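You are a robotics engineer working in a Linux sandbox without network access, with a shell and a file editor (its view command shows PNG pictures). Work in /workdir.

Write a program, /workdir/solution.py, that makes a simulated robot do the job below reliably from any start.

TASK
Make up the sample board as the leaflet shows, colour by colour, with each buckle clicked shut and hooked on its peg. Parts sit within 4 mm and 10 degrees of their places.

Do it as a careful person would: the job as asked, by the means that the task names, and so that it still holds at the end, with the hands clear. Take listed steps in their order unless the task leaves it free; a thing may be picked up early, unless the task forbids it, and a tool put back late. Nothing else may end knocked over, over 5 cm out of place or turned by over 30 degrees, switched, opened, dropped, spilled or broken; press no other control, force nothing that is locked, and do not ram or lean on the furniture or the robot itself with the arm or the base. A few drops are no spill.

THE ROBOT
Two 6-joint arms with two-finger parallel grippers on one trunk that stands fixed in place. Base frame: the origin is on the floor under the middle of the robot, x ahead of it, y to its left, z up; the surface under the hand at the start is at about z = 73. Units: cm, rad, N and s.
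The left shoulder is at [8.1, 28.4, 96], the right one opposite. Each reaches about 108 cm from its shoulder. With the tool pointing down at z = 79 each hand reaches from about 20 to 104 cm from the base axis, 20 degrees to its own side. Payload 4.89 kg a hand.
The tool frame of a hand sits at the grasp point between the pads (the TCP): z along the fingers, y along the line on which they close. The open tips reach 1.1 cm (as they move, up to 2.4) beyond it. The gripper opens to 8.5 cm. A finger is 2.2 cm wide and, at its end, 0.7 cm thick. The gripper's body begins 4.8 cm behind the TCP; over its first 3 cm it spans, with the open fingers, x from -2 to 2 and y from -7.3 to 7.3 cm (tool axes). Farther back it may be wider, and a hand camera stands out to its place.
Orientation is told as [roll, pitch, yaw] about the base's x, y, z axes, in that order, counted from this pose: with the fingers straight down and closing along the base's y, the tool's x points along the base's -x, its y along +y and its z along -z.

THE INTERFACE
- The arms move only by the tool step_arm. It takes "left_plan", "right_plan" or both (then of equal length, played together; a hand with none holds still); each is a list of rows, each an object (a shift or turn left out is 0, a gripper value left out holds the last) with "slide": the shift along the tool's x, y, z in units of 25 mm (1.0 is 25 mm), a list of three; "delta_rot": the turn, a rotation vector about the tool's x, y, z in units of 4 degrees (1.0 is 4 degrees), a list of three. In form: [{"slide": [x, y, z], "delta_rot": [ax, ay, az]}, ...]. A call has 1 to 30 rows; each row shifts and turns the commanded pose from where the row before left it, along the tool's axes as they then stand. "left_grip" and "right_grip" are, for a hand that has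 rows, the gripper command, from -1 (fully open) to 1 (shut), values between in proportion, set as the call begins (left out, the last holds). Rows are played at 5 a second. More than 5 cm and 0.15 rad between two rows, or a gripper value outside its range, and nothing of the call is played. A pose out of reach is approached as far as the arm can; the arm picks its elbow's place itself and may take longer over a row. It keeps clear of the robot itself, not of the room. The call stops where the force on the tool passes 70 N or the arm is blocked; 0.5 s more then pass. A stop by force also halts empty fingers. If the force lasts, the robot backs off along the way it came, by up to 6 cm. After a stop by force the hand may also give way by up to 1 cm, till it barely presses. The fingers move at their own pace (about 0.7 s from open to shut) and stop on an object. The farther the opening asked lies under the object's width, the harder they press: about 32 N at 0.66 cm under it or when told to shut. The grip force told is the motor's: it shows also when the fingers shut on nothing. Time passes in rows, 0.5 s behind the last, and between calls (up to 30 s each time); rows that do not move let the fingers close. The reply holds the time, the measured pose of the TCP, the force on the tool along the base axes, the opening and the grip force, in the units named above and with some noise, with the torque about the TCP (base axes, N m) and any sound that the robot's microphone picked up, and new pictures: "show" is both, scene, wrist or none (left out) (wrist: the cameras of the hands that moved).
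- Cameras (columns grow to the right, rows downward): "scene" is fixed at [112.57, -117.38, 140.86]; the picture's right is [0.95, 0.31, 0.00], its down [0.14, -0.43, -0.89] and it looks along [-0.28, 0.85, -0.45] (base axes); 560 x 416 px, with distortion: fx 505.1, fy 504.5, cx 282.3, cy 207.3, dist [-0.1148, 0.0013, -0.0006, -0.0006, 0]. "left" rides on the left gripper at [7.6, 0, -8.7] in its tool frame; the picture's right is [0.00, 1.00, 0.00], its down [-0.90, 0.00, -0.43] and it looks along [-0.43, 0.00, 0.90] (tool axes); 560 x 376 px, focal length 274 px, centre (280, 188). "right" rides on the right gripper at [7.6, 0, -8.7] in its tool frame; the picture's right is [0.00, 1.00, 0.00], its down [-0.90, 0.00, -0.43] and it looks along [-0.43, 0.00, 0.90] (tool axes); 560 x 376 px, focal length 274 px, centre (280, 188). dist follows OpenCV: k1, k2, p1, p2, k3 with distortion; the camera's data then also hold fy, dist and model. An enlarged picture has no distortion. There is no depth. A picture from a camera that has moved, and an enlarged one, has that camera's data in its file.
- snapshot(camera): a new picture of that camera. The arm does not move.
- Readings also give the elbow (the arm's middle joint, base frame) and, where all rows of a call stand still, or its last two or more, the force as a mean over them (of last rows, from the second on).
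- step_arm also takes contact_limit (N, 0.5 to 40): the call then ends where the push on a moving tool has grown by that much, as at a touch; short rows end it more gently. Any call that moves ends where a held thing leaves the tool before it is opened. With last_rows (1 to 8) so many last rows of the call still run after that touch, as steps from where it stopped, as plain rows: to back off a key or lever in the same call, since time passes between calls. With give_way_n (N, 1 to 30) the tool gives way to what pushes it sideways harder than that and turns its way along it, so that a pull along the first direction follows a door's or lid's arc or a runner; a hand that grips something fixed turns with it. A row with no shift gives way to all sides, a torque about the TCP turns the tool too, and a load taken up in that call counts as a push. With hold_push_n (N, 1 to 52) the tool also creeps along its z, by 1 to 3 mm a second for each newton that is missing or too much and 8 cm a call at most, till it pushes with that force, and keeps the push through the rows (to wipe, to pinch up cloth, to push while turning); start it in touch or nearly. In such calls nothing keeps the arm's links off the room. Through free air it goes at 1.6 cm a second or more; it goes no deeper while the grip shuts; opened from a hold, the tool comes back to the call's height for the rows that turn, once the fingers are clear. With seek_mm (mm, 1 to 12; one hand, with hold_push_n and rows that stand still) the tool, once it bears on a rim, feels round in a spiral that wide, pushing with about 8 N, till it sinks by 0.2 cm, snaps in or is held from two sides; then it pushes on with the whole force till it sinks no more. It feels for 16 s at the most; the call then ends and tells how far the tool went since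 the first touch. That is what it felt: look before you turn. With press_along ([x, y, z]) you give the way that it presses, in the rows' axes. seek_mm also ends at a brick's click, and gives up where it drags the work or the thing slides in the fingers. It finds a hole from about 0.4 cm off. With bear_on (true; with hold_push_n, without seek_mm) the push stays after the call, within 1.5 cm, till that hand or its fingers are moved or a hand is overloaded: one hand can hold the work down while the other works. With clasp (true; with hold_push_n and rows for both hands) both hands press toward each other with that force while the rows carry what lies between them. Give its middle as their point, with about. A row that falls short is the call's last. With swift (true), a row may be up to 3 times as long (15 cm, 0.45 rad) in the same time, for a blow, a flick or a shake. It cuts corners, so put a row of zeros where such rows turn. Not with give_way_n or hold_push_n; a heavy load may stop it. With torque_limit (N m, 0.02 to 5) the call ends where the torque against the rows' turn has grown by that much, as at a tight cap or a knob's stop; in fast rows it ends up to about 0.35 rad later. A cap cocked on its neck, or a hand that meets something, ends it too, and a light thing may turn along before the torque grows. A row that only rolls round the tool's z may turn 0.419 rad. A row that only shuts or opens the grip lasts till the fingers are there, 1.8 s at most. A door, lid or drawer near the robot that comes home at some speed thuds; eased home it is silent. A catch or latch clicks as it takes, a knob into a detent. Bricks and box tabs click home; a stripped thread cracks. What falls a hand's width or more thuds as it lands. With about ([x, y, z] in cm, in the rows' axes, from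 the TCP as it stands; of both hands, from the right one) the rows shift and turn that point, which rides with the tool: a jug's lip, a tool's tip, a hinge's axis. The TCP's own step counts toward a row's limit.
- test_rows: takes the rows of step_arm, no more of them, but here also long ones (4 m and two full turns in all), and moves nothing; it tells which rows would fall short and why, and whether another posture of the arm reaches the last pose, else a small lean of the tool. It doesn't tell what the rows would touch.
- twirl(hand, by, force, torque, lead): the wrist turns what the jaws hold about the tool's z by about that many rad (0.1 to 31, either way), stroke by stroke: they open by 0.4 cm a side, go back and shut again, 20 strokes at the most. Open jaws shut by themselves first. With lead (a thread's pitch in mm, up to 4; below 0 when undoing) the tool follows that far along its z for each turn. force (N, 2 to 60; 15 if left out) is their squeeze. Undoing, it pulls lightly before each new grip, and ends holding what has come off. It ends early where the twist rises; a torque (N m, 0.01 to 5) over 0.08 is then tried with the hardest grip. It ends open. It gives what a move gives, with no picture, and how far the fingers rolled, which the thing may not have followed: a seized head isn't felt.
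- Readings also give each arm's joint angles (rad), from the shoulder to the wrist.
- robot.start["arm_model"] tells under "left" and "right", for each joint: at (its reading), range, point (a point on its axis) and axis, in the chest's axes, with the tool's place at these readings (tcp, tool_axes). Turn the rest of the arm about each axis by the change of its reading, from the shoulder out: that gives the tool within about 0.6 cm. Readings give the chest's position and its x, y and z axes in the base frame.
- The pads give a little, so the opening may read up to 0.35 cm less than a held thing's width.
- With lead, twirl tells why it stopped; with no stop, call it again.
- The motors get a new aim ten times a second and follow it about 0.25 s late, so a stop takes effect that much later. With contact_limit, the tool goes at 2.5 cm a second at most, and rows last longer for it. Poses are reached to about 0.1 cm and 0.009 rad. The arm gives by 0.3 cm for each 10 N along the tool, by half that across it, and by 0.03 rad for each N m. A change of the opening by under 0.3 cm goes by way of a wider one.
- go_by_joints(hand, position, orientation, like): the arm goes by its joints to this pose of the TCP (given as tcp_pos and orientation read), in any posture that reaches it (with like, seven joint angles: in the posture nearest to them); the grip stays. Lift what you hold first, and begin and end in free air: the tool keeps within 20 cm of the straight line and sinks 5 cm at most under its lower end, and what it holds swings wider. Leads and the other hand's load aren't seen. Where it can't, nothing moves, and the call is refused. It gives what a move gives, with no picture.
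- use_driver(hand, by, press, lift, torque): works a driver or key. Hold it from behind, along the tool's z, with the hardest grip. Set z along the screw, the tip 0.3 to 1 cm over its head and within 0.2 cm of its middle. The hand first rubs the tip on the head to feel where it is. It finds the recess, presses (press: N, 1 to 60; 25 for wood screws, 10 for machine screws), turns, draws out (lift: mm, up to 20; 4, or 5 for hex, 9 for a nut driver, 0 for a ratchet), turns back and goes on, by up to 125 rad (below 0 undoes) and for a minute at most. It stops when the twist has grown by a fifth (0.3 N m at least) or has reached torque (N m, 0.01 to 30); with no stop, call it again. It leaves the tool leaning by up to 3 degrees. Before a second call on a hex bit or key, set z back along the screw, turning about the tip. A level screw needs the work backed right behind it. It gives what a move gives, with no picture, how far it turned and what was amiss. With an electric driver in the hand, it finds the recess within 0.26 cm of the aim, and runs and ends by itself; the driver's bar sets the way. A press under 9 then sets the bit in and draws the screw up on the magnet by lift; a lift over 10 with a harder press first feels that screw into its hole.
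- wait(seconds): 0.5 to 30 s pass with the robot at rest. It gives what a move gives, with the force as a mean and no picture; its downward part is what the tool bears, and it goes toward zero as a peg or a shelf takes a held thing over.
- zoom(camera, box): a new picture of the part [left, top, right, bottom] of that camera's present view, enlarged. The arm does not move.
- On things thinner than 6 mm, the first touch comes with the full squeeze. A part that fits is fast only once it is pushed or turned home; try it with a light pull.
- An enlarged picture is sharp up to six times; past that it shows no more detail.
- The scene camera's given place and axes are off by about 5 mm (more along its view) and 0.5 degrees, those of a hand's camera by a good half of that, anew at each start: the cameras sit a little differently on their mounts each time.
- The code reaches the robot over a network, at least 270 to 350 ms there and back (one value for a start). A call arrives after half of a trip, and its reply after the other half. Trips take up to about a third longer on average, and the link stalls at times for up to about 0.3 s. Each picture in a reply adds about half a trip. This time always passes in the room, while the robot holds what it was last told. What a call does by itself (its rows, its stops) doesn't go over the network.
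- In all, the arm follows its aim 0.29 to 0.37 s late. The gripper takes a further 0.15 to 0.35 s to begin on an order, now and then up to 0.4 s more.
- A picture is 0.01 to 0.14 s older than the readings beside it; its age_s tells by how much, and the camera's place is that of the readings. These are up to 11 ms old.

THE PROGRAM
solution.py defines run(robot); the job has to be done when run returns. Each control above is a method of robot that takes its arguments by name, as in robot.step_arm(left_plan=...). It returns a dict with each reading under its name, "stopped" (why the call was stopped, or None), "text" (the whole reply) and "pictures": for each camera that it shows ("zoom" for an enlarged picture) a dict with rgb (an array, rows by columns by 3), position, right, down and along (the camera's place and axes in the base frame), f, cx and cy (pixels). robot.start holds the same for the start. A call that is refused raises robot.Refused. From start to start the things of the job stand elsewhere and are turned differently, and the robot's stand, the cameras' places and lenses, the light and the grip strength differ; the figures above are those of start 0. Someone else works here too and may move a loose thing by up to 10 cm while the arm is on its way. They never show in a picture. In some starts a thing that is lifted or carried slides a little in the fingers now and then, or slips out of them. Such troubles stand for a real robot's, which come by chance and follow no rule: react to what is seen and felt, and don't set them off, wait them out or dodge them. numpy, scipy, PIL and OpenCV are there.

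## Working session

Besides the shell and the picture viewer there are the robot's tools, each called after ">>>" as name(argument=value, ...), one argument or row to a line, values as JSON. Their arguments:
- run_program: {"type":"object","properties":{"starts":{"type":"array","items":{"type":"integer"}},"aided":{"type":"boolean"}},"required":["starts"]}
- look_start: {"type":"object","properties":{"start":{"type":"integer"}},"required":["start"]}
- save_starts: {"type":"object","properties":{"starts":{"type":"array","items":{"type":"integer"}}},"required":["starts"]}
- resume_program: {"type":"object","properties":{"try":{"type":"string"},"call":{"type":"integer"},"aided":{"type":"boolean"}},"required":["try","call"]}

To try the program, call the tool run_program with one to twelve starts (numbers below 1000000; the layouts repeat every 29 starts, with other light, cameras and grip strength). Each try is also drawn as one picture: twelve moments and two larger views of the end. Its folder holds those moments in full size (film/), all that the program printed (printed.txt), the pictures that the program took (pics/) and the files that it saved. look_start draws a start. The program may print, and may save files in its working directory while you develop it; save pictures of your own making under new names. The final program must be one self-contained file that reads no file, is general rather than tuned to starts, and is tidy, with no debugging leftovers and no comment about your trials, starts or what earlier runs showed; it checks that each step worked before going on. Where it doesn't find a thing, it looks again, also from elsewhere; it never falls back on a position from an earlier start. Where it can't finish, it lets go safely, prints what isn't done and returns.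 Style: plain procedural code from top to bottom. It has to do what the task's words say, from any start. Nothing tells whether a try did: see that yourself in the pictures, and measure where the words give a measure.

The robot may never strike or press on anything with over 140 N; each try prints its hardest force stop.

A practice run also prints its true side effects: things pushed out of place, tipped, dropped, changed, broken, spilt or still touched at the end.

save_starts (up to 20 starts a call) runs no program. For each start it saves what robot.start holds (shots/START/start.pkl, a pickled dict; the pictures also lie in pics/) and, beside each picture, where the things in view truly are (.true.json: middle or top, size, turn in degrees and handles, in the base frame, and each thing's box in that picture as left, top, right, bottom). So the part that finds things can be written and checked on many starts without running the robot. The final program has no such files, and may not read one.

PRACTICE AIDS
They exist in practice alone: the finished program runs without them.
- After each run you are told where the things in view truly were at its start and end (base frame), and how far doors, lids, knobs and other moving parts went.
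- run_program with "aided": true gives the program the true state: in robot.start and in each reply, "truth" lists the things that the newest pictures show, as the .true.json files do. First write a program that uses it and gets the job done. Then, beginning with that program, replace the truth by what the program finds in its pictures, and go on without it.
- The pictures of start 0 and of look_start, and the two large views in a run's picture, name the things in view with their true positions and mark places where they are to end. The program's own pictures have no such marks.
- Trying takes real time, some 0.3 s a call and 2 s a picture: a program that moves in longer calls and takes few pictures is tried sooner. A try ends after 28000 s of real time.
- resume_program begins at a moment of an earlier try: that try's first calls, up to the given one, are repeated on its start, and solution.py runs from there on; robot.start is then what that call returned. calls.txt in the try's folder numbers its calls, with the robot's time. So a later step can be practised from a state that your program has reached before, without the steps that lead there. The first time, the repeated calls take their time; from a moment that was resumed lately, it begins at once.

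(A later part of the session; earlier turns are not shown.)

```bash
cd /workdir && ls -la . src dev && wc -l src/* && cat src/10_geometry* src/20_arm* src/25_motion*
```

```text
.:
total 108
drwxr-xr-x  8 agent agent  4096 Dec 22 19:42 .
drwxr-xr-x 22 root  root   4096 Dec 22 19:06 ..
drwxr-xr-x  2 agent agent  4096 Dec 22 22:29 dev
drwxr-xr-x  2 agent agent  4096 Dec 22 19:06 pics
drwxr-xr-x 31 agent agent  4096 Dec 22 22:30 runs
drwxr-xr-x 31 agent agent  4096 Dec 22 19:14 shots
-rw-r--r--  1 agent agent 74095 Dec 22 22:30 solution.py
drwxr-xr-x  2 agent agent  4096 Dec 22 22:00 src
drwxr-xr-x  3 agent agent  4096 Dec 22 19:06 start0

dev:
total 88
drwxr-xr-x 2 agent agent 4096 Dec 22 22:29 .
drwxr-xr-x 8 agent agent 4096 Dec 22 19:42 ..
-rw-r--r-- 1 agent agent 2442 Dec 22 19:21 base.py
-rw-r--r-- 1 agent agent  301 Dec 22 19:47 build.py
-rw-r--r-- 1 agent agent 2455 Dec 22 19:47 collect.py
-rw-r--r-- 1 agent agent 2405 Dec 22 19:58 collect2.py
-rw-r--r-- 1 agent agent  319 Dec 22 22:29 ed.py
-rw-r--r-- 1 agent agent 1843 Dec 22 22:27 evalfit.py
-rw-r--r-- 1 agent agent 1615 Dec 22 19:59 fake.py
-rw-r--r-- 1 agent agent 3520 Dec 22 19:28 fitboard.py
-rw-r--r-- 1 agent agent 1642 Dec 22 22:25 lib.py
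-rw-r--r-- 1 agent agent 4377 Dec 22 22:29 log.py
-rw-r--r-- 1 agent agent  499 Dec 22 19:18 mont.py
-rw-r--r-- 1 agent agent 1965 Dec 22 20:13 plantest.py
-rw-r--r-- 1 agent agent  747 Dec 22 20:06 prep.py
-rw-r--r-- 1 agent agent 2506 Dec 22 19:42 reach.py
-rw-r--r-- 1 agent agent 1870 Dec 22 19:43 reach2.py
-rw-r--r-- 1 agent agent 3968 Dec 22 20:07 shapefit.py
-rw-r--r-- 1 agent agent 1947 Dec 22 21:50 stage1.py
-rw-r--r-- 1 agent agent  275 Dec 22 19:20 truth.py
-rw-r--r-- 1 agent agent 1829 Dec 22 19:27 util.py

src:
total 96
drwxr-xr-x 2 agent agent  4096 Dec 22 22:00 .
drwxr-xr-x 8 agent agent  4096 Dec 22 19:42 ..
-rw-r--r-- 1 agent agent  5833 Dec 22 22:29 10_geometry.py
-rw-r--r-- 1 agent agent  4181 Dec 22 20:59 20_arm.py
-rw-r--r-- 1 agent agent  6702 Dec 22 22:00 25_motion.py
-rw-r--r-- 1 agent agent 10326 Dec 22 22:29 30_vision.py
-rw-r--r-- 1 agent agent  7296 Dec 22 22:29 33_board.py
-rw-r--r-- 1 agent agent  6062 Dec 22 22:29 36_parts.py
-rw-r--r-- 1 agent agent  8544 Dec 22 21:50 40_plan.py
-rw-r--r-- 1 agent agent 10502 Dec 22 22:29 45_look.py
-rw-r--r-- 1 agent agent  8034 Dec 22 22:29 50_work.py
-rw-r--r-- 1 agent agent  2236 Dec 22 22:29 60_main.py
  166 src/10_geometry.py
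   81 src/20_arm.py
  158 src/25_motion.py
  204 src/30_vision.py
  131 src/33_board.py
  108 src/36_parts.py
  165 src/40_plan.py
  207 src/45_look.py
  191 src/50_work.py
   61 src/60_main.py
 1472 total
"""Makes up the sample board: sockets, clips, toggles, then the sign. Units: cm, rad, N."""
import functools
import itertools

import cv2
import numpy as np
from scipy import ndimage
from scipy.spatial import Delaunay
from scipy.spatial.transform import Rotation

HANDS = ('left', 'right')
COLOURS = ('red', 'yellow', 'green', 'black')
TABLE = 73.0
X, Y, Z = np.eye(3)


# ---------------------------------------------------------------- poses (4 x 4 matrices)

def shift(x=0.0, y=0.0, z=0.0):
    pose = np.eye(4)
    pose[:3, 3] = x, y, z
    return pose


def turn(vector):
    pose = np.eye(4)
    pose[:3, :3] = cv2.Rodrigues(np.array(vector, float))[0]
    return pose


def rotvec(matrix):
    return Rotation.from_matrix(matrix[:3, :3]).as_rotvec()


def inv(pose):
    return np.linalg.inv(pose)


def apply(pose, points):
    return np.asarray(points, float) @ pose[:3, :3].T + pose[:3, 3]


def nudged(pose, step):
    """The pose shifted by step[:3] and turned by step[3:] in its own axes."""
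    return pose @ shift(*step[:3]) @ turn(step[3:])


def standing(x, y, z, yaw):
    return shift(x, y, z) @ turn(Z * yaw)


def yaw_of(pose):
    return np.arctan2(pose[1, 0], pose[0, 0])


def raised(pose, height):
    return shift(z=height) @ pose


def wrap(angle):
    return (angle + np.pi) % (2 * np.pi) - np.pi


def gap(a, b):
    """Distance and angle between two poses."""
    return np.linalg.norm(a[:3, 3] - b[:3, 3]), np.linalg.norm(rotvec(inv(a) @ b))


DOWN = turn(Y * np.pi)


# ---------------------------------------------------------------- shapes (unions of convex pieces)

def prism(outline, z0, z1):
    return np.array([(x, y, z) for x, y in outline for z in (z0, z1)], float)


def block(x0, x1, y0, y1, z0, z1):
    return prism(itertools.product((x0, x1), (y0, y1)), z0, z1)


def across(half, z0, z1):
    """A prism that is symmetric in x, from the right half of its outline."""
    return prism(half + [(-x, y) for x, y in half], z0, z1)


def mirrored(piece):
    return [piece, piece * [-1, 1, 1]]


def lathe(profile, x=0.0, y=0.0):
    angles = np.arange(32) * np.pi / 16
    return np.array([(x + r * np.cos(a), y + r * np.sin(a), z) for r, z in profile for a in angles])


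# Parts: x across, y toward the back of the board, z up from the underside.
SHAPES = {
    'socket': [across([(2.28, -2.47), (2.28, -1.61), (1.6, -1.23)], 0, 1.3),
               block(-1.6, 1.6, -1.7, 0.5, 0, 1.3),
               across([(1.6, 0), (2.28, 0.47), (2.28, 1.32)], 0, 1.3),
               *mirrored(block(1.98, 2.28, 1, 2.47, 0, 1.3)),
               block(-2.1, 2.1, 2, 2.5, 0.15, 1.15)],
    'clip': [block(-2.27, 2.27, -1.07, -0.32, 0, 1.3),
             *mirrored(block(1.97, 2.27, -2.96, -0.8, 0, 1.3)),
             block(-2.1, 2.1, -2, -1.58, 0.38, 0.92),
             block(-2.1, 2.1, -2.96, -2.52, 0.05, 1.25),
             across([(0.42, -0.4), (0.42, 2.44), (0.18, 3)], 0.3, 1),
             *mirrored(prism([(1.52, -0.4), (1.98, -0.4), (1.98, 0.9), (1.65, 0.9)], 0.3, 1)),
             *mirrored(prism([(1.65, 0.71), (2.22, 0.71), (2.22, 1.7), (1.68, 2.7), (1.38, 2.57)], 0.3, 1))],
    'toggle': [lathe([(0.95, 0), (0.95, 2.15)]), lathe([(0.7, 2), (0.7, 2.7)]),
               lathe([(0.92, 2.62), (0.92, 3.04), (0.6, 3.32), (0.2, 3.4)])],
    'sign': [block(-6, 6, -0.2, 0.2, 0, 6)],
}
WIDTH = {'socket': 4.6, 'clip': 4.6, 'toggle': 1.9, 'sign': 0.4}
HOLE_HEIGHT = 1.45
SIGN = ('blue', 'sign')
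PARTS = [(colour, kind) for kind in ('socket', 'clip', 'toggle') for colour in COLOURS] + [SIGN]
REST = block(-4, 4, -1.8, 1.8, -0.5, 0.9)
LEAFLET = block(-21, 21, 0, 0.3, 0, 29.7)

# The board: origin in the middle of its top face, y toward the sign's slot.
BOARD_HEIGHT = 1.21
COLUMN = dict(zip(COLOURS, (np.arange(4) - 1.5) * 7.2))
PATCH_Y, PEG_Y, CUP_Y, SLOT_Y = -7.475, 1.44, 4.623, 7.59
SHUT = 2.2
SEAT_Y = {'socket': PEG_Y - 1.64, 'clip': PEG_Y - 1.64 - SHUT, 'toggle': CUP_Y, 'sign': SLOT_Y}
FITTINGS = [block(-6.55, 6.55, SLOT_Y - 0.72, SLOT_Y + 0.72, 0, 1.2),
            *[block(x - 1.86, x + 1.86, PEG_Y - 0.25, PEG_Y + 0.25, 0, 1.2) for x in COLUMN.values()],
            *[lathe([(1.35, 0), (1.35, 0.85)], x, CUP_Y) for x in COLUMN.values()]]
SLAB = block(-15, 15, -8.8, 8.8, -BOARD_HEIGHT, 0)
LEAFLET_LEAN = 0.47


def seat(part):
    """Where a part belongs, in the board's frame."""
    colour, kind = part
    return shift(COLUMN.get(colour, 0.0), SEAT_Y[kind])


def middle(part, pose):
    corners = np.vstack(SHAPES[part[1]])
    return apply(pose, (corners.min(0) + corners.max(0)) / 2)


def tip_length(opening):
    return np.interp(opening, [1.7, 3.0, 4.0, 5.14, 6.42, 8.54], [2.42, 2.36, 2.27, 2.10, 1.81, 1.11])


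def finger_pieces(opening):
    """Pads, finger backs and linkages in the tool's frame."""
    tip, half = tip_length(opening), opening / 2
    linkage = np.array([(x, y, z) for x in (-1.7, 1.7) for y, z in
                        ((half + 0.1, tip - 4.0), (half + 1.6, tip - 3.9), (half + 3.7, tip - 4.6),
                         (7.2, -7.6), (1.0, -7.6))])
    pieces = [block(-1.1, 1.1, half, half + 0.75, tip - 3.8, tip),
              block(-0.8, 0.8, half + 0.7, half + 1.4, tip - 4.2, tip - 0.6), linkage]
    return pieces + [piece * [1, -1, 1] for piece in pieces]


@functools.lru_cache(None)
def hand_points(opening):
    """Points over the surface of the gripper and its camera, in the tool's frame."""
    pieces = finger_pieces(opening) + [block(-2, 2, -2, 2, -10, -4.7), block(6.4, 9.9, -1.4, 1.4, -11.4, -8.1),
                                       block(-5.6, -3.2, -1.7, 1.7, -11.7, -8), block(3, 7, -0.5, 0.5, -12, -9.5)]
    points = [a + (b - a) * t for piece in pieces for a, b in itertools.combinations(piece, 2) for t in (1 / 3, 2 / 3)]
    return np.vstack(pieces + points + [lathe([(4, z) for z in (-10, -13, -16, -19)])[::2]])


# ---------------------------------------------------------------- reach and clearance

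ROLL_STOP = 3.03


def read_arm(model, chest):
    points = np.array(model['point']) + chest
    hinge, tcp = np.array(model['axis'][1]), np.array(model['tcp']) + chest
    flat = points - np.outer(points @ hinge, hinge)
    return {'base': points[0], 'side': (tcp - points[0]) @ hinge,
            'upper': np.linalg.norm(flat[3] - flat[1]), 'fore': np.linalg.norm(flat[4] - flat[3]),
            'wrist': abs((points[6] - points[5]) @ model['axis'][5]),
            'tool': abs((points[5] - tcp) @ model['axis'][6])}


def posture(arm, tool):
    """Elbow bend, wrist roll and joint centres for a tool pose, or None where it is out of reach."""
    along = tool[:3, 2]
    wrist = tool[:3, 3] - arm['tool'] * along
    dx, dy = (wrist - arm['base'])[:2]
    if np.hypot(dx, dy) < 25:
        return None
    heading = np.arctan2(dy, dx) - np.arcsin(arm['side'] / np.hypot(dx, dy))
    ahead, hinge = np.array([np.cos(heading), np.sin(heading), 0]), np.array([-np.sin(heading), np.cos(heading), 0])
    if abs(along @ hinge) > 0.9:
        return None
    link = np.cross(along, hinge) / np.sqrt(1 - (along @ hinge) ** 2)
    knuckle = wrist - arm['wrist'] * link
    end = knuckle - arm['side'] * hinge - arm['base']
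    span, a, b = np.linalg.norm(end), arm['upper'], arm['fore']
    bend = np.arccos(np.clip((span ** 2 - a * a - b * b) / (2 * a * b), -1, 1))
    if not 0.2 < bend < 2.55:
        return None
    rise = np.arctan2(end[2], end @ ahead) + np.arcsin(b * np.sin(bend) / span)
    elbow = a * (np.cos(rise) * ahead + np.sin(rise) * Z)
    forearm = [arm['base'] + end + (elbow - end) * t for t in (0, 0.15, 0.3, 0.5, 0.75, 1)]
    return {'bend': bend, 'roll': np.arctan2(link @ tool[:3, 1], -link @ tool[:3, 0]),
            'joints': np.array([wrist, knuckle, knuckle - arm['side'] * hinge / 2] + forearm)}


def box(pose, points):
    """An obstacle round points given in the pose's frame: three rows that map into it, and its half sizes."""
    low, high = points.min(0), points.max(0)
    return np.vstack([inv(pose @ shift(*(low + high) / 2))[:3], np.append((high - low) / 2, 0)])


def distance(points, boxes, enough=3.0):
    """The least distance from the points to the boxes, up to what is enough; below 0 inside."""
    boxes, centre = np.reshape(boxes, (-1, 4, 4)), points.mean(0)
    radius = np.linalg.norm(points - centre, axis=1).max()
    beyond = np.maximum(abs(boxes[:, :3, :3] @ centre + boxes[:, :3, 3]) - boxes[:, 3, :3], 0)
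    near = boxes[np.linalg.norm(beyond, axis=1) < radius + enough]
    out = abs(near[:, :3, :3] @ points.T + near[:, :3, 3:]) - near[:, 3, :3, None]
    return (np.sqrt((np.maximum(out, 0) ** 2).sum(1)) + np.minimum(out.max(1), 0)).min(initial=enough)


def obstacles(world, without=()):
    """Boxes round all that is known to stand on the table, and round the space behind the leaflet."""
    boxes = [box(pose, np.vstack(SHAPES[part[1]])) for part, pose in world['parts'].items() if part not in without]
    if 'rest' in world:
        boxes.append(box(world['rest'], REST))
    if 'board' in world:
        boxes += [box(world['board'], piece) for piece in FITTINGS + [SLAB] * ('slab' not in without)]
    if 'leaflet' in world:
        boxes += [box(world['leaflet'] @ turn(-X * LEAFLET_LEAN), block(-22, 22, -0.3, 10, 0, 31)),
                  box(world['leaflet'], block(-100, 100, 6.5, 60, 0, 5.5)),
                  box(world['leaflet'], block(-100, 100, 17, 60, 0, 80))]
    return boxes


def room(world, hand, tool, points, boxes, roll=ROLL_STOP - 0.12):
    """Clearance of the hand (its points) and the arm at a tool pose, and the posture; -inf where out of reach."""
    state = posture(world['arms'][hand], tool)
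    if state is None or abs(state['roll']) > roll:
        return -np.inf, None
    placed, bulky, joints = apply(tool, points), points[:, 2] < -4, state['joints']
    return min(distance(placed[~bulky], boxes), distance(placed[bulky], boxes, 3.6) - 0.6,
               distance(joints, boxes, 9.5) - 6.5, placed[bulky, 2].min() - TABLE - 1,
               joints[:, 2].min() - TABLE - 7), state


# ---------------------------------------------------------------- moving

class Trouble(Exception):
    """A step did not work as meant."""


class NoWay(Trouble):
    """No clear way leads to a goal; the hand has not moved."""


def other(hand):
    return HANDS[hand == 'left']


def tool_pose(world, hand):
    reply = world['reply']
    tilt = turn(Rotation.from_euler('xyz', reply[hand + '_orientation']).as_rotvec())
    return shift(*reply[hand + '_tcp_pos']) @ tilt @ DOWN


def opening_of(world, hand):
    return world['reply'][hand + '_gripper_width']


def step_arm(world, hand, rows, **options):
    world['reply'] = world['robot'].step_arm(**{hand + '_plan': rows}, **options)
    world['snaps'] += 'snap' in world['reply']['text']
    return world['reply']


def row_between(a, b):
    step = inv(a) @ b
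    return {'slide': (step[:3, 3] / 2.5).tolist(), 'delta_rot': (rotvec(step) / np.radians(4)).tolist()}


def line(start, end, stride):
    """Poses along the straight way, without the first."""
    length, angle = gap(start, end)
    count = int(max(1, np.ceil(length / stride), np.ceil(angle / 0.1)))
    move, spin = end[:3, 3] - start[:3, 3], rotvec(inv(start) @ end)
    return [shift(*move * k / count) @ start @ turn(spin * k / count) for k in range(1, count + 1)]


def follow(world, hand, poses, touch=None):
    """Moves through the poses. With touch (N) it stops at a contact, and returns whether it met one."""
    poses = [tool_pose(world, hand)] + poses
    rows = [row_between(a, b) for a, b in zip(poses, poses[1:])] + [{}, {}]
    for first in range(0, len(rows), 30):
        reply = step_arm(world, hand, rows[first:first + 30], **({'contact_limit': touch} if touch else {}))
        if reply['stopped']:
            if touch and 'as much as was asked' in reply['stopped']:
                return True
            raise Trouble(reply['stopped'])
    if gap(tool_pose(world, hand), poses[-1])[0] > 1.5 or gap(tool_pose(world, hand), poses[-1])[1] > 0.1:
        raise Trouble('the %s hand fell short of its goal' % hand)
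    return False


def slide(world, hand, goal, stride=2.0, touch=None):
    return follow(world, hand, line(tool_pose(world, hand), goal, stride), touch)


def settle(world, hand, goal, tolerance=0.06):
    """Corrects in small steps till the hand is at the goal."""
    for _ in range(6):
        now = tool_pose(world, hand)
        length, angle = gap(now, goal)
        if length < tolerance and angle < 0.009:
            break
        slide(world, hand, goal if angle >= 0.009 else shift(*(goal - now)[:3, 3]) @ now, 0.5)


def set_fingers(world, hand, opening):
    command = float(np.clip(1 - opening / 4.27, -1, 1))
    step_arm(world, hand, [{}], **{hand + '_grip': command})
    step_arm(world, hand, [{}, {}])
    return opening_of(world, hand)


def polar(arm, tool):
    """A tool pose as bearing, radius and height round the shoulder, with its lean and the spin of the wrist."""
    dx, dy = (tool[:3, 3] - arm['base'])[:2]
    bearing = np.arctan2(dy, dx)
    local = turn(-Z * bearing) @ tool
    axis = np.cross(-Z, local[:3, 2])
    lean = axis * np.arccos(np.clip(-local[2, 2], -1, 1)) / max(np.linalg.norm(axis), 1e-9)
    roll = (posture(arm, tool) or {'roll': 0})['roll']
    spin = wrap(yaw_of(turn(-lean) @ local @ DOWN) + roll) - roll
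    return np.array([bearing, np.hypot(dx, dy), tool[2, 3], lean[0], lean[1], spin])


def sweep(arm, start, end):
    """Poses between two sets of polar values; the wrist never rolls through its stop."""
    change = abs(end - start)
    length = np.linalg.norm(change[:3] * [max(start[1], end[1]), 1, 1])
    count = int(np.ceil(max(length / 3, (change[0] + np.hypot(*change[3:5]) + change[5]) / 0.13) - 0.01))
    return [standing(*arm['base'][:2], height, bearing) @ shift(radius) @ turn((tip, lean, 0)) @ turn(Z * spin) @ DOWN
            for bearing, radius, height, tip, lean, spin in np.linspace(start, end, count + 1)[1:]]


def other_arm(world, hand):
    """Boxes round the arm that rests."""
    tool = tool_pose(world, other(hand))
    state = posture(world['arms'][other(hand)], tool)
    return [box(tool, block(-7, 11, -8, 8, -29, 3))] + [box(shift(*joint), block(-7, 7, -7, 7, -7, 7))
                                                        for joint in (state['joints'] if state else [])]


def load_points(world, hand):
    """The corners of the held part, in the tool's frame."""
    if not world['held'][hand]:
        return np.zeros((0, 3))
    part, grip = world['held'][hand]
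    return apply(grip, np.vstack(SHAPES[part[1]]))


def route(world, hand, goal):
    """A low, clear way to the goal for the hand and what it holds: up, across and down."""
    arm, start = world['arms'][hand], tool_pose(world, hand)
    points = np.vstack([hand_points(round(opening_of(world, hand), 1)), load_points(world, hand)])
    table = box(shift(z=TABLE), block(-200, 200, -200, 200, -50, 0))
    boxes = np.array(obstacles(world) + other_arm(world, hand) + [table])
    ends = [(pose, room(world, hand, pose, points, boxes, ROLL_STOP)[0]) for pose in (start, goal)]
    first, last = polar(arm, start), polar(arm, goal)

    def corner(values, height, inward):
        middling = np.clip(values[1], 45, max(45, values[1] - inward))
        return np.array([values[0], middling if inward else values[1], max(values[2], height), *values[3:]])

    def passable(pose):
        """Near its ends the way may be as tight as they are."""
        need = min([2.0] + [max(clear, -50) - 0.4 + 0.25 * gap(pose, end)[0] for end, clear in ends if clear > -np.inf])
        near_start = gap(pose, start)[0] < 3.1 and ends[0][1] == -np.inf
        return near_start or room(world, hand, pose, points, boxes, ROLL_STOP)[0] >= need

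    for height, inward in itertools.product(TABLE + np.array([0, 9, 12, 16, 21, 28, 36]), (0, 3, 8, 16, 30)):
        stops = [first, corner(first, height, inward), corner(last, height, inward), last]
        poses = [pose for a, b in zip(stops, stops[1:]) for pose in sweep(arm, a, b)]
        if all(map(passable, poses)):
            return poses or [goal]
    raise NoWay('no clear way for the %s hand' % hand)


def park(world, hand):
    base = world['arms'][hand]['base']
    goal = standing(*base[:2], TABLE + 38, 0.25 * np.sign(base[1])) @ shift(35) @ DOWN
    if gap(tool_pose(world, hand), goal)[0] > 2:
        follow(world, hand, route(world, hand, goal))


def travel(world, hand, goal):
    """Brings one hand to the goal, with the other out of its way unless that holds something."""
    if not world['held'][other(hand)]:
        park(world, other(hand))
    world['active'] = hand
    follow(world, hand, route(world, hand, goal))
```

```bash
cd /workdir && cat src/30_vision* src/33_board*
```

```text
# ---------------------------------------------------------------- pictures

CAMERA = shift(7.6, 0, -8.7) @ turn(-Y * 0.4458) @ turn(Z * np.pi / 2)
FOCAL, PICTURE = 273.5, np.array([560, 376])


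def camera_at(world, hand, tool):
    """The geometry of a hand camera's whole view from a tool pose."""
    return {'pose': nudged(tool @ CAMERA, world['mounts'][hand]), 'f': FOCAL, 'centre': PICTURE / 2}


def make_view(world, hand, picture):
    """A hand camera's picture with the camera's pose and a mask of the fingers."""
    tool = tool_pose(world, hand)
    view = {**camera_at(world, hand, tool), 'hand': hand, 'tool': tool, 'f': picture['f'],
            'centre': np.array([picture['cx'], picture['cy']]) - 0.5,
            'rgb': cv2.GaussianBlur(np.asarray(picture['rgb'], np.float32), (0, 0), 0.8)}
    fingers = silhouette(view, finger_pieces(opening_of(world, hand)), tool)
    view['hidden'] = grown(fingers, view['f'] * (0.012 if world['mounts'][hand].any() else 0.05) + 2)
    return view


def project(view, points):
    local = (np.asarray(points) - view['pose'][:3, 3]) @ view['pose'][:3, :3]
    return local[..., :2] / np.maximum(local[..., 2:], 0.5) * view['f'] + view['centre']


def on_level(view, pixel, height):
    """The point at that height which a pixel shows."""
    ray = view['pose'][:3, :3] @ np.append((np.asarray(pixel) - view['centre']) / view['f'], 1)
    return view['pose'][:3, 3] + ray * (height - view['pose'][2, 3]) / min(ray[2], -1e-3)


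def pixels_per_cm(view, point):
    return view['f'] / max((point - view['pose'][:3, 3]) @ view['pose'][:3, 2], 1)


def take_view(world, hand, points=None):
    """A new picture, enlarged round the given points where there are any."""
    step_arm(world, hand, [{}])
    if points is None:
        return make_view(world, hand, world['robot'].snapshot(camera=hand)['pictures'][hand])
    pixels = np.clip(project(camera_at(world, hand, tool_pose(world, hand)), points), 0, PICTURE)
    size = PICTURE * np.clip((np.ptp(pixels, axis=0) / PICTURE).max() * 1.05, 1 / 6, 1)
    corner = np.clip((pixels.min(0) + pixels.max(0) - size) / 2, 0, PICTURE - size)
    reply = world['robot'].zoom(camera=hand, box=np.concatenate([corner, corner + size]).round().tolist())
    return make_view(world, hand, reply['pictures']['zoom'])


def around(point, radius):
    """Points round a point: on a level ring, and a little above and below."""
    return point + lathe([(radius, 0), (0, min(radius, 4)), (0, -min(radius, 2))])


def grown(mask, margin):
    return cv2.dilate(mask, np.ones((2 * int(margin) + 1,) * 2, np.uint8))


def sample(image, pixels, outside=0):
    return ndimage.map_coordinates(image, [pixels[..., 1], pixels[..., 0]], order=1, cval=outside, output=float)


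def channel(view, colour):
    """An image that is high where the picture shows this colour."""
    if colour not in view:
        red, green, blue = np.moveaxis(view['rgb'], 2, 0)
        if colour == 'black':
            view[colour] = -0.5 * np.log(view['rgb'].max(2) + 12)
        elif colour == 'white':
            view[colour] = view['rgb'].min(2) / 255
        else:
            high, low = {'red': (red, np.maximum(green, blue)), 'yellow': (np.minimum(red, green), blue),
                         'green': (green, red), 'blue': (blue, red)}[colour]
            view[colour] = (high - low) / (high + low + 16)
    return view[colour]


def colour_within(view, mask, hidden):
    """The colour that stands out inside a mask; all greys count as black."""
    inside = (mask > 0) & (hidden == 0)
    if inside.sum() < 10:
        return None
    images = {colour: channel(view, colour) for colour in ('red', 'yellow', 'green', 'blue')}
    excess = {colour: np.percentile(image[inside], 62) - np.clip(np.median(image[::4, ::4]), -0.1, 0.1)
              for colour, image in images.items()}
    strongest = max(excess, key=excess.get)
    return strongest if excess[strongest] > 0.17 else 'black'


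def silhouette(view, pieces, pose):
    mask = np.zeros(view['rgb'].shape[:2], np.uint8)
    for piece in pieces:
        pixels = np.clip(project(view, apply(pose, piece)), -2e4, 2e4)
        cv2.fillConvexPoly(mask, cv2.convexHull(np.round(pixels * 16).astype(np.int32)), 1, shift=4)
    return mask


def outline(view, pieces, pose, spacing=0.15):
    """Points (in the shape's frame) on the outline that the view shows, with outward normals in the picture."""
    starts, ends = [], []
    for piece in pieces:
        hull = cv2.convexHull(project(view, apply(pose, piece)).astype(np.float32), returnPoints=False)[:, 0]
        starts.append(piece[hull])
        ends.append(piece[np.roll(hull, -1)])
    starts, ends = np.vstack(starts), np.vstack(ends)
    runs = project(view, apply(pose, ends)) - project(view, apply(pose, starts))
    lengths = np.linalg.norm(runs, axis=1)
    counts = np.clip(np.ceil(lengths / pixels_per_cm(view, pose[:3, 3]) / spacing - 0.3), 0, 200).astype(int)
    edge = np.repeat(np.arange(len(counts)), counts)
    along = (np.arange(len(edge)) - np.repeat(np.cumsum(counts) - counts, counts) + 0.5) / counts[edge]
    points = starts[edge] + (ends - starts)[edge] * along[:, None]
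    normals = runs[edge, ::-1] * [1, -1] / lengths[edge, None]
    mask, pixels = silhouette(view, pieces, pose), project(view, apply(pose, points))
    free = sample(mask, pixels + normals * 2.2) + sample(mask, pixels + normals * 3.5) < 0.2
    return points[free], normals[free]


def profiles(image, pixels, normals, reach):
    """The image along each normal, from reach pixels inside to as far outside."""
    spots = pixels[:, None] + normals[:, None] * np.arange(-reach, reach + 1)[:, None]
    side = normals[:, None, ::-1] * [1, -1]
    return sum(sample(image, spots + side * k, np.nan) for k in (-1, 0, 1)) / 3


def falling(image):
    """An edge measure: how steeply the image falls."""
    def measure(pixels, normals, reach):
        profile = profiles(image, pixels, normals, reach + 1)
        return (profile[:, :-2] - profile[:, 2:]) / 0.025
    return measure


def contrast(view, image=None):
    """An edge measure: the picture's own contrast, favoured where the given image falls."""
    def measure(pixels, normals, reach):
        rgb = np.dstack([profiles(view['rgb'][..., k], pixels, normals, reach + 1) for k in range(3)])
        change = np.linalg.norm(rgb[:, :-2] - rgb[:, 2:], axis=2) / (rgb.sum(2).sum(1)[:, None] / rgb.shape[1] + 90) * 75
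        if image is None:
            return change
        profile = profiles(image, pixels, normals, reach + 3)
        return change * np.clip((profile[:, :-6] - profile[:, 6:]) / 0.1, 0.1, 1)
    return measure


def find_edges(measure, pixels, normals, reach):
    """Along each normal, where within reach the measure peaks, and whether that is a distinct edge."""
    steps, strength = np.arange(-reach, reach + 1), np.nan_to_num(measure(pixels, normals, reach + 1))
    best = np.argmax(strength[:, 1:-1] * np.exp(-0.5 * (steps / reach) ** 2), axis=1)
    before, peak, after = (strength[np.arange(len(best)), best + k] for k in range(3))
    fine = np.clip((before - after) / np.minimum(before - 2 * peak + after, -1e-9) / 2, -1, 1)
    return steps[best] + fine, peak >= np.maximum(1, np.maximum(before, after))


def match(view, measure, pieces, pose, reach, hidden, wanted=lambda x, y, z: np.isfinite(x)):
    """Pairs points on a shape's outline with edges in the picture, up to reach (cm) away."""
    points, normals = outline(view, pieces, pose)
    points, normals = points[wanted(*points.T)], normals[wanted(*points.T)]
    pixels, scale = project(view, apply(pose, points)), pixels_per_cm(view, pose[:3, 3])
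    seen = sample(hidden, pixels, 1) < 0.1
    offsets, found = find_edges(measure, pixels[seen], normals[seen], int(max(2, reach * scale)))
    noise = 0.015 + 0.5 / scale
    return {'view': view, 'points': points[seen], 'normals': normals[seen], 'scale': scale, 'noise': noise,
            'edges': pixels[seen] + normals[seen] * offsets[:, None], 'found': found,
            'spread': max(noise, reach / 3), 'unseen': np.sum(~seen)}


def misfit(pairs, pose):
    """How far (cm) each model point lies from its edge."""
    pixels = project(pairs['view'], apply(pose, pairs['points']))
    return ((pixels - pairs['edges']) * pairs['normals']).sum(1) / pairs['scale']


def robust_step(matches, residuals, prior, slack):
    """One Gauss-Newton step. residuals(step) lists the misfits; prior is how far the unknowns have strayed."""
    errors = np.concatenate(residuals(np.zeros(len(slack))))
    slopes = np.column_stack([(np.concatenate(residuals(unit * 1e-4)) - errors) / 1e-4 for unit in np.eye(len(slack))])
    found = np.concatenate([pairs['found'] for pairs in matches])
    spread = np.concatenate([np.full(len(pairs['found']), pairs['spread']) for pairs in matches])
    step = np.zeros(len(slack))
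    for _ in range(4):
        weights = found / (spread ** 2 + (errors + slopes @ step) ** 2) / 6
        step = -np.linalg.solve(slopes.T @ (slopes * weights[:, None]) + np.diag(slack ** -2.0),
                                slopes.T @ (errors * weights) + prior / slack ** 2)
    return step


def fit(matcher, guess, slack, reaches, frame=None, least_seen=0.6):
    """Moves a pose till its model lies on the edges. slack tells how freely it shifts and turns in the frame's
    axes (level ones by default). Returns the pose and the share of its edges that agree."""
    frame = shift(*guess[:3, 3]) if frame is None else frame
    strayed, slack, offset = np.zeros(6), np.array(slack, float), inv(frame) @ guess
    for reach in reaches:
        matches = matcher(nudged(frame, strayed) @ offset, reach)
        if sum(len(pairs['found']) for pairs in matches) < 12:
            return guess, 0.0
        strayed += robust_step(matches, lambda step: [misfit(pairs, nudged(frame, strayed + step) @ offset)
                                                      for pairs in matches], strayed, slack)
    pose = nudged(frame, strayed) @ offset
    agree = np.concatenate([pairs['found'] & (abs(misfit(pairs, pose)) < 0.035 + 2 * pairs['noise'])
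                            for pairs in matches])
    whole = len(agree) + sum(pairs['unseen'] for pairs in matches)
    return pose, agree.sum() / max(len(agree), 40, least_seen * whole)


# ---------------------------------------------------------------- finding the board and the leaflet

FLAT = (3, 3, 1e-3, 1e-4, 1e-4, 0.5)
COARSE, FINE = (0.9, 0.6, 0.4, 0.25, 0.15, 0.1), (0.35, 0.2, 0.12, 0.1)
PATCHES = [block(x - 2.28, x + 2.28, PATCH_Y - 0.71, PATCH_Y + 0.71, 0, 0) for x in COLUMN.values()]
RIMS, BORES = ([lathe([(radius, 0.87)], x, CUP_Y) for x in COLUMN.values()] for radius in (1.34, 1.075))


def cover(world, view, without=None):
    """A mask of what may hide other things: the fingers and the parts."""
    mask = np.zeros_like(view['hidden'])
    for part, pose in world['parts'].items():
        if part != without:
            mask |= silhouette(view, SHAPES[part[1]], pose)
    if 'rest' in world and without != SIGN:
        mask |= silhouette(view, [REST], world['rest'])
    for hand, held in world['held'].items():
        if held and held[0] != without:
            mask |= silhouette(view, SHAPES[held[0][1]], tool_pose(world, hand) @ held[1])
    return view['hidden'] | grown(mask, view['f'] * 0.006 + 2)


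def board_matches(view, pose, reach, hidden):
    """Edge pairs for the colour patches and, once close, the rims of the cups."""
    white = channel(view, 'white')
    groups = [(-white, PATCHES)] + [(white, RIMS), (-white, BORES)] * (reach < 0.4)
    return [match(view, falling(image), pieces, pose, reach, hidden) for image, pieces in groups]


def fit_board(world, view, guess, reaches=COARSE, slack=FLAT):
    """The board's pose near the guess, and how well it agrees with the picture (0 to 1)."""
    hidden = cover(world, view)
    pose, score = fit(lambda pose, reach: board_matches(view, pose, reach, hidden), guess, slack, reaches, None, 0.1)
    wrong = sum(colour_within(view, silhouette(view, [piece], pose), hidden) not in (colour, None)
                for colour, piece in zip(COLOURS, PATCHES))
    return pose, score * (wrong < 2)


def blobs(view, colour, height):
    """Places (at that height) and areas (cm2) of the spots of one colour."""
    image = channel(view, colour)
    if colour == 'black':
        ground = ndimage.percentile_filter(image[::8, ::8], 30, size=max(5, int(view['f'] / 32)))
        masks = [image - cv2.resize(ground, image.shape[::-1]) > level for level in (0.3, 0.14)]
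    else:
        masks = [image - np.median(image) > level for level in (0.26, 0.13)]
    found = []
    for mask in masks:
        _, _, stats, centres = cv2.connectedComponentsWithStats((mask & (view['hidden'] == 0)).astype(np.uint8))
        for stat, centre in zip(stats[1:], centres[1:]):
            point = on_level(view, centre, height)
            area = stat[cv2.CC_STAT_AREA] / pixels_per_cm(view, point) ** 2
            if stat[cv2.CC_STAT_AREA] > 8 and 0.8 < area < 110 and np.linalg.norm(point - view['pose'][:3, 3]) < 110:
                if all(np.linalg.norm(point - known) > 1 for known, _ in found):
                    found.append((point, area))
    return found


def spot_board(world, view):
    """The board's pose from its row of colour patches, or None."""
    height, white = TABLE + BOARD_HEIGHT, channel(view, 'white')
    spots = {colour: [point for point, area in blobs(view, colour, height) if area < 11] for colour in COLOURS[:3]}
    best, best_score = None, 0.7
    for first, second in itertools.combinations(COLOURS[:3], 2):
        for a, b in itertools.product(spots[first], spots[second]):
            if abs(np.linalg.norm(b - a) - (COLUMN[second] - COLUMN[first])) > 1:
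                continue
            guess = standing(*a, np.arctan2(*(b - a)[1::-1])) @ shift(-COLUMN[first], -PATCH_Y)
            inside, beside = (project(view, apply(guess, [(x + dx, PATCH_Y, 0) for x in COLUMN.values()]))
                              for dx in (0, 3.2))
            if np.sum(sample(white, beside) > 1.5 * sample(white, inside, 1)) >= 3:
                pose, score = fit_board(world, view, guess, COARSE[:3])
                if score > best_score:
                    best, best_score = pose, score
    return best


def fit_leaflet(world, view, guess):
    """The pose of the leaflet's foot near the guess, and how well the leaflet's lower half agrees with the picture."""
    hidden = view['hidden'] | grown(silhouette(view, [SLAB], world['board']), 1)
    light, sheet = np.log(channel(view, 'white') + 0.03), apply(turn(-X * LEAFLET_LEAN), LEAFLET)
    pose = fit(lambda pose, reach: [match(view, falling(light), [sheet], pose, reach, hidden, wanted=lambda x, y, z: z < 13)],
               guess, (3, 1, 1e-3, 1e-4, 1e-4, 0.03), (2.5, 1.8, 1.2, 0.8, 0.5))[0]
    shares = []
    for side in (lambda x, y, z: z < 0.1, lambda x, y, z: (x < -20.9) & (z < 13), lambda x, y, z: (x > 20.9) & (z < 13)):
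        pairs = match(view, falling(light), [sheet], pose, 0.6, hidden, wanted=side)
        pixels = project(view, apply(pose, pairs['points']))
        inner, outer = (sample(light, pixels + pairs['normals'] * step) for step in (-3, 3))
        shares.append(np.sum((inner > outer + 0.15) & (abs(misfit(pairs, pose)) < 0.4)) / max(len(pixels), 50))
    return pose, (shares[0] + max(shares[1:]) + min(shares[1:]) / 2) / 2.5


def spot_leaflet(world, view):
    """The likeliest pose of the leaflet's foot, a long edge on the table with white paper beyond it, and its score."""
    centre = world['board'][:3, 3] * [1, 1, 0] + Z * TABLE
    hidden = view['hidden'] | silhouette(view, [SLAB], world['board'])
    light = np.where(hidden, np.nan, np.log(channel(view, 'white') + 0.03))
    grid = np.stack(np.meshgrid(np.arange(-40, 40.5, 0.5), np.arange(8, 36, 0.5), 0), -1)[:, :, 0]
    frames, scores = [standing(*centre, yaw) for yaw in np.radians(np.arange(0, 360, 1.5))], []
    for frame in frames:
        ground = sample(light, project(view, apply(frame, grid)), np.nan)
        scores.append(np.clip(np.nan_to_num(ground[3:] - ground[:-3]) / 0.3, -1, 1))
    scores = ndimage.uniform_filter(np.array(scores), (1, 2, 84), mode='constant')
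    peaks = np.argwhere((scores == ndimage.maximum_filter(scores, (5, 7, 21))) & (scores > 0.25))
    fits = [fit_leaflet(world, view, frames[index] @ shift(*grid[row + 1, column]))
            for index, row, column in sorted(peaks.tolist(), key=lambda peak: -scores[tuple(peak)])[:12]]
    return max(fits, key=lambda entry: entry[1], default=(None, 0))


def calibrate(world, hand, views):
    """Fits a camera's mount and the board's pose to views from several sides. Returns the typical misfit."""
    slack = np.array(FLAT + (0.3, 0.3, 0.4, 0.006, 0.006, 0.006))
    guess, values = world['board'], np.zeros(12)

    def adopt(values):
        world['board'], world['mounts'][hand] = nudged(guess, values[:6]), values[6:]
        for view in views:
            view['pose'] = camera_at(world, hand, view['tool'])['pose']
        return world['board']

    def residuals(step):
        pose = adopt(values + step)
        return [misfit(pairs, pose) for pairs in matches]

    for reach in (1.5, 1.2, 0.9, 0.6, 0.4, 0.25, 0.15, 0.1, 0.1):
        matches = [pairs for view in views for pairs in board_matches(view, adopt(values), reach, view['hidden'])]
        values = values + robust_step(matches, residuals, values, slack)
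    errors = residuals(0)
    return max(np.median(abs(error)) for error in errors[::3] if len(error) > 20)
```

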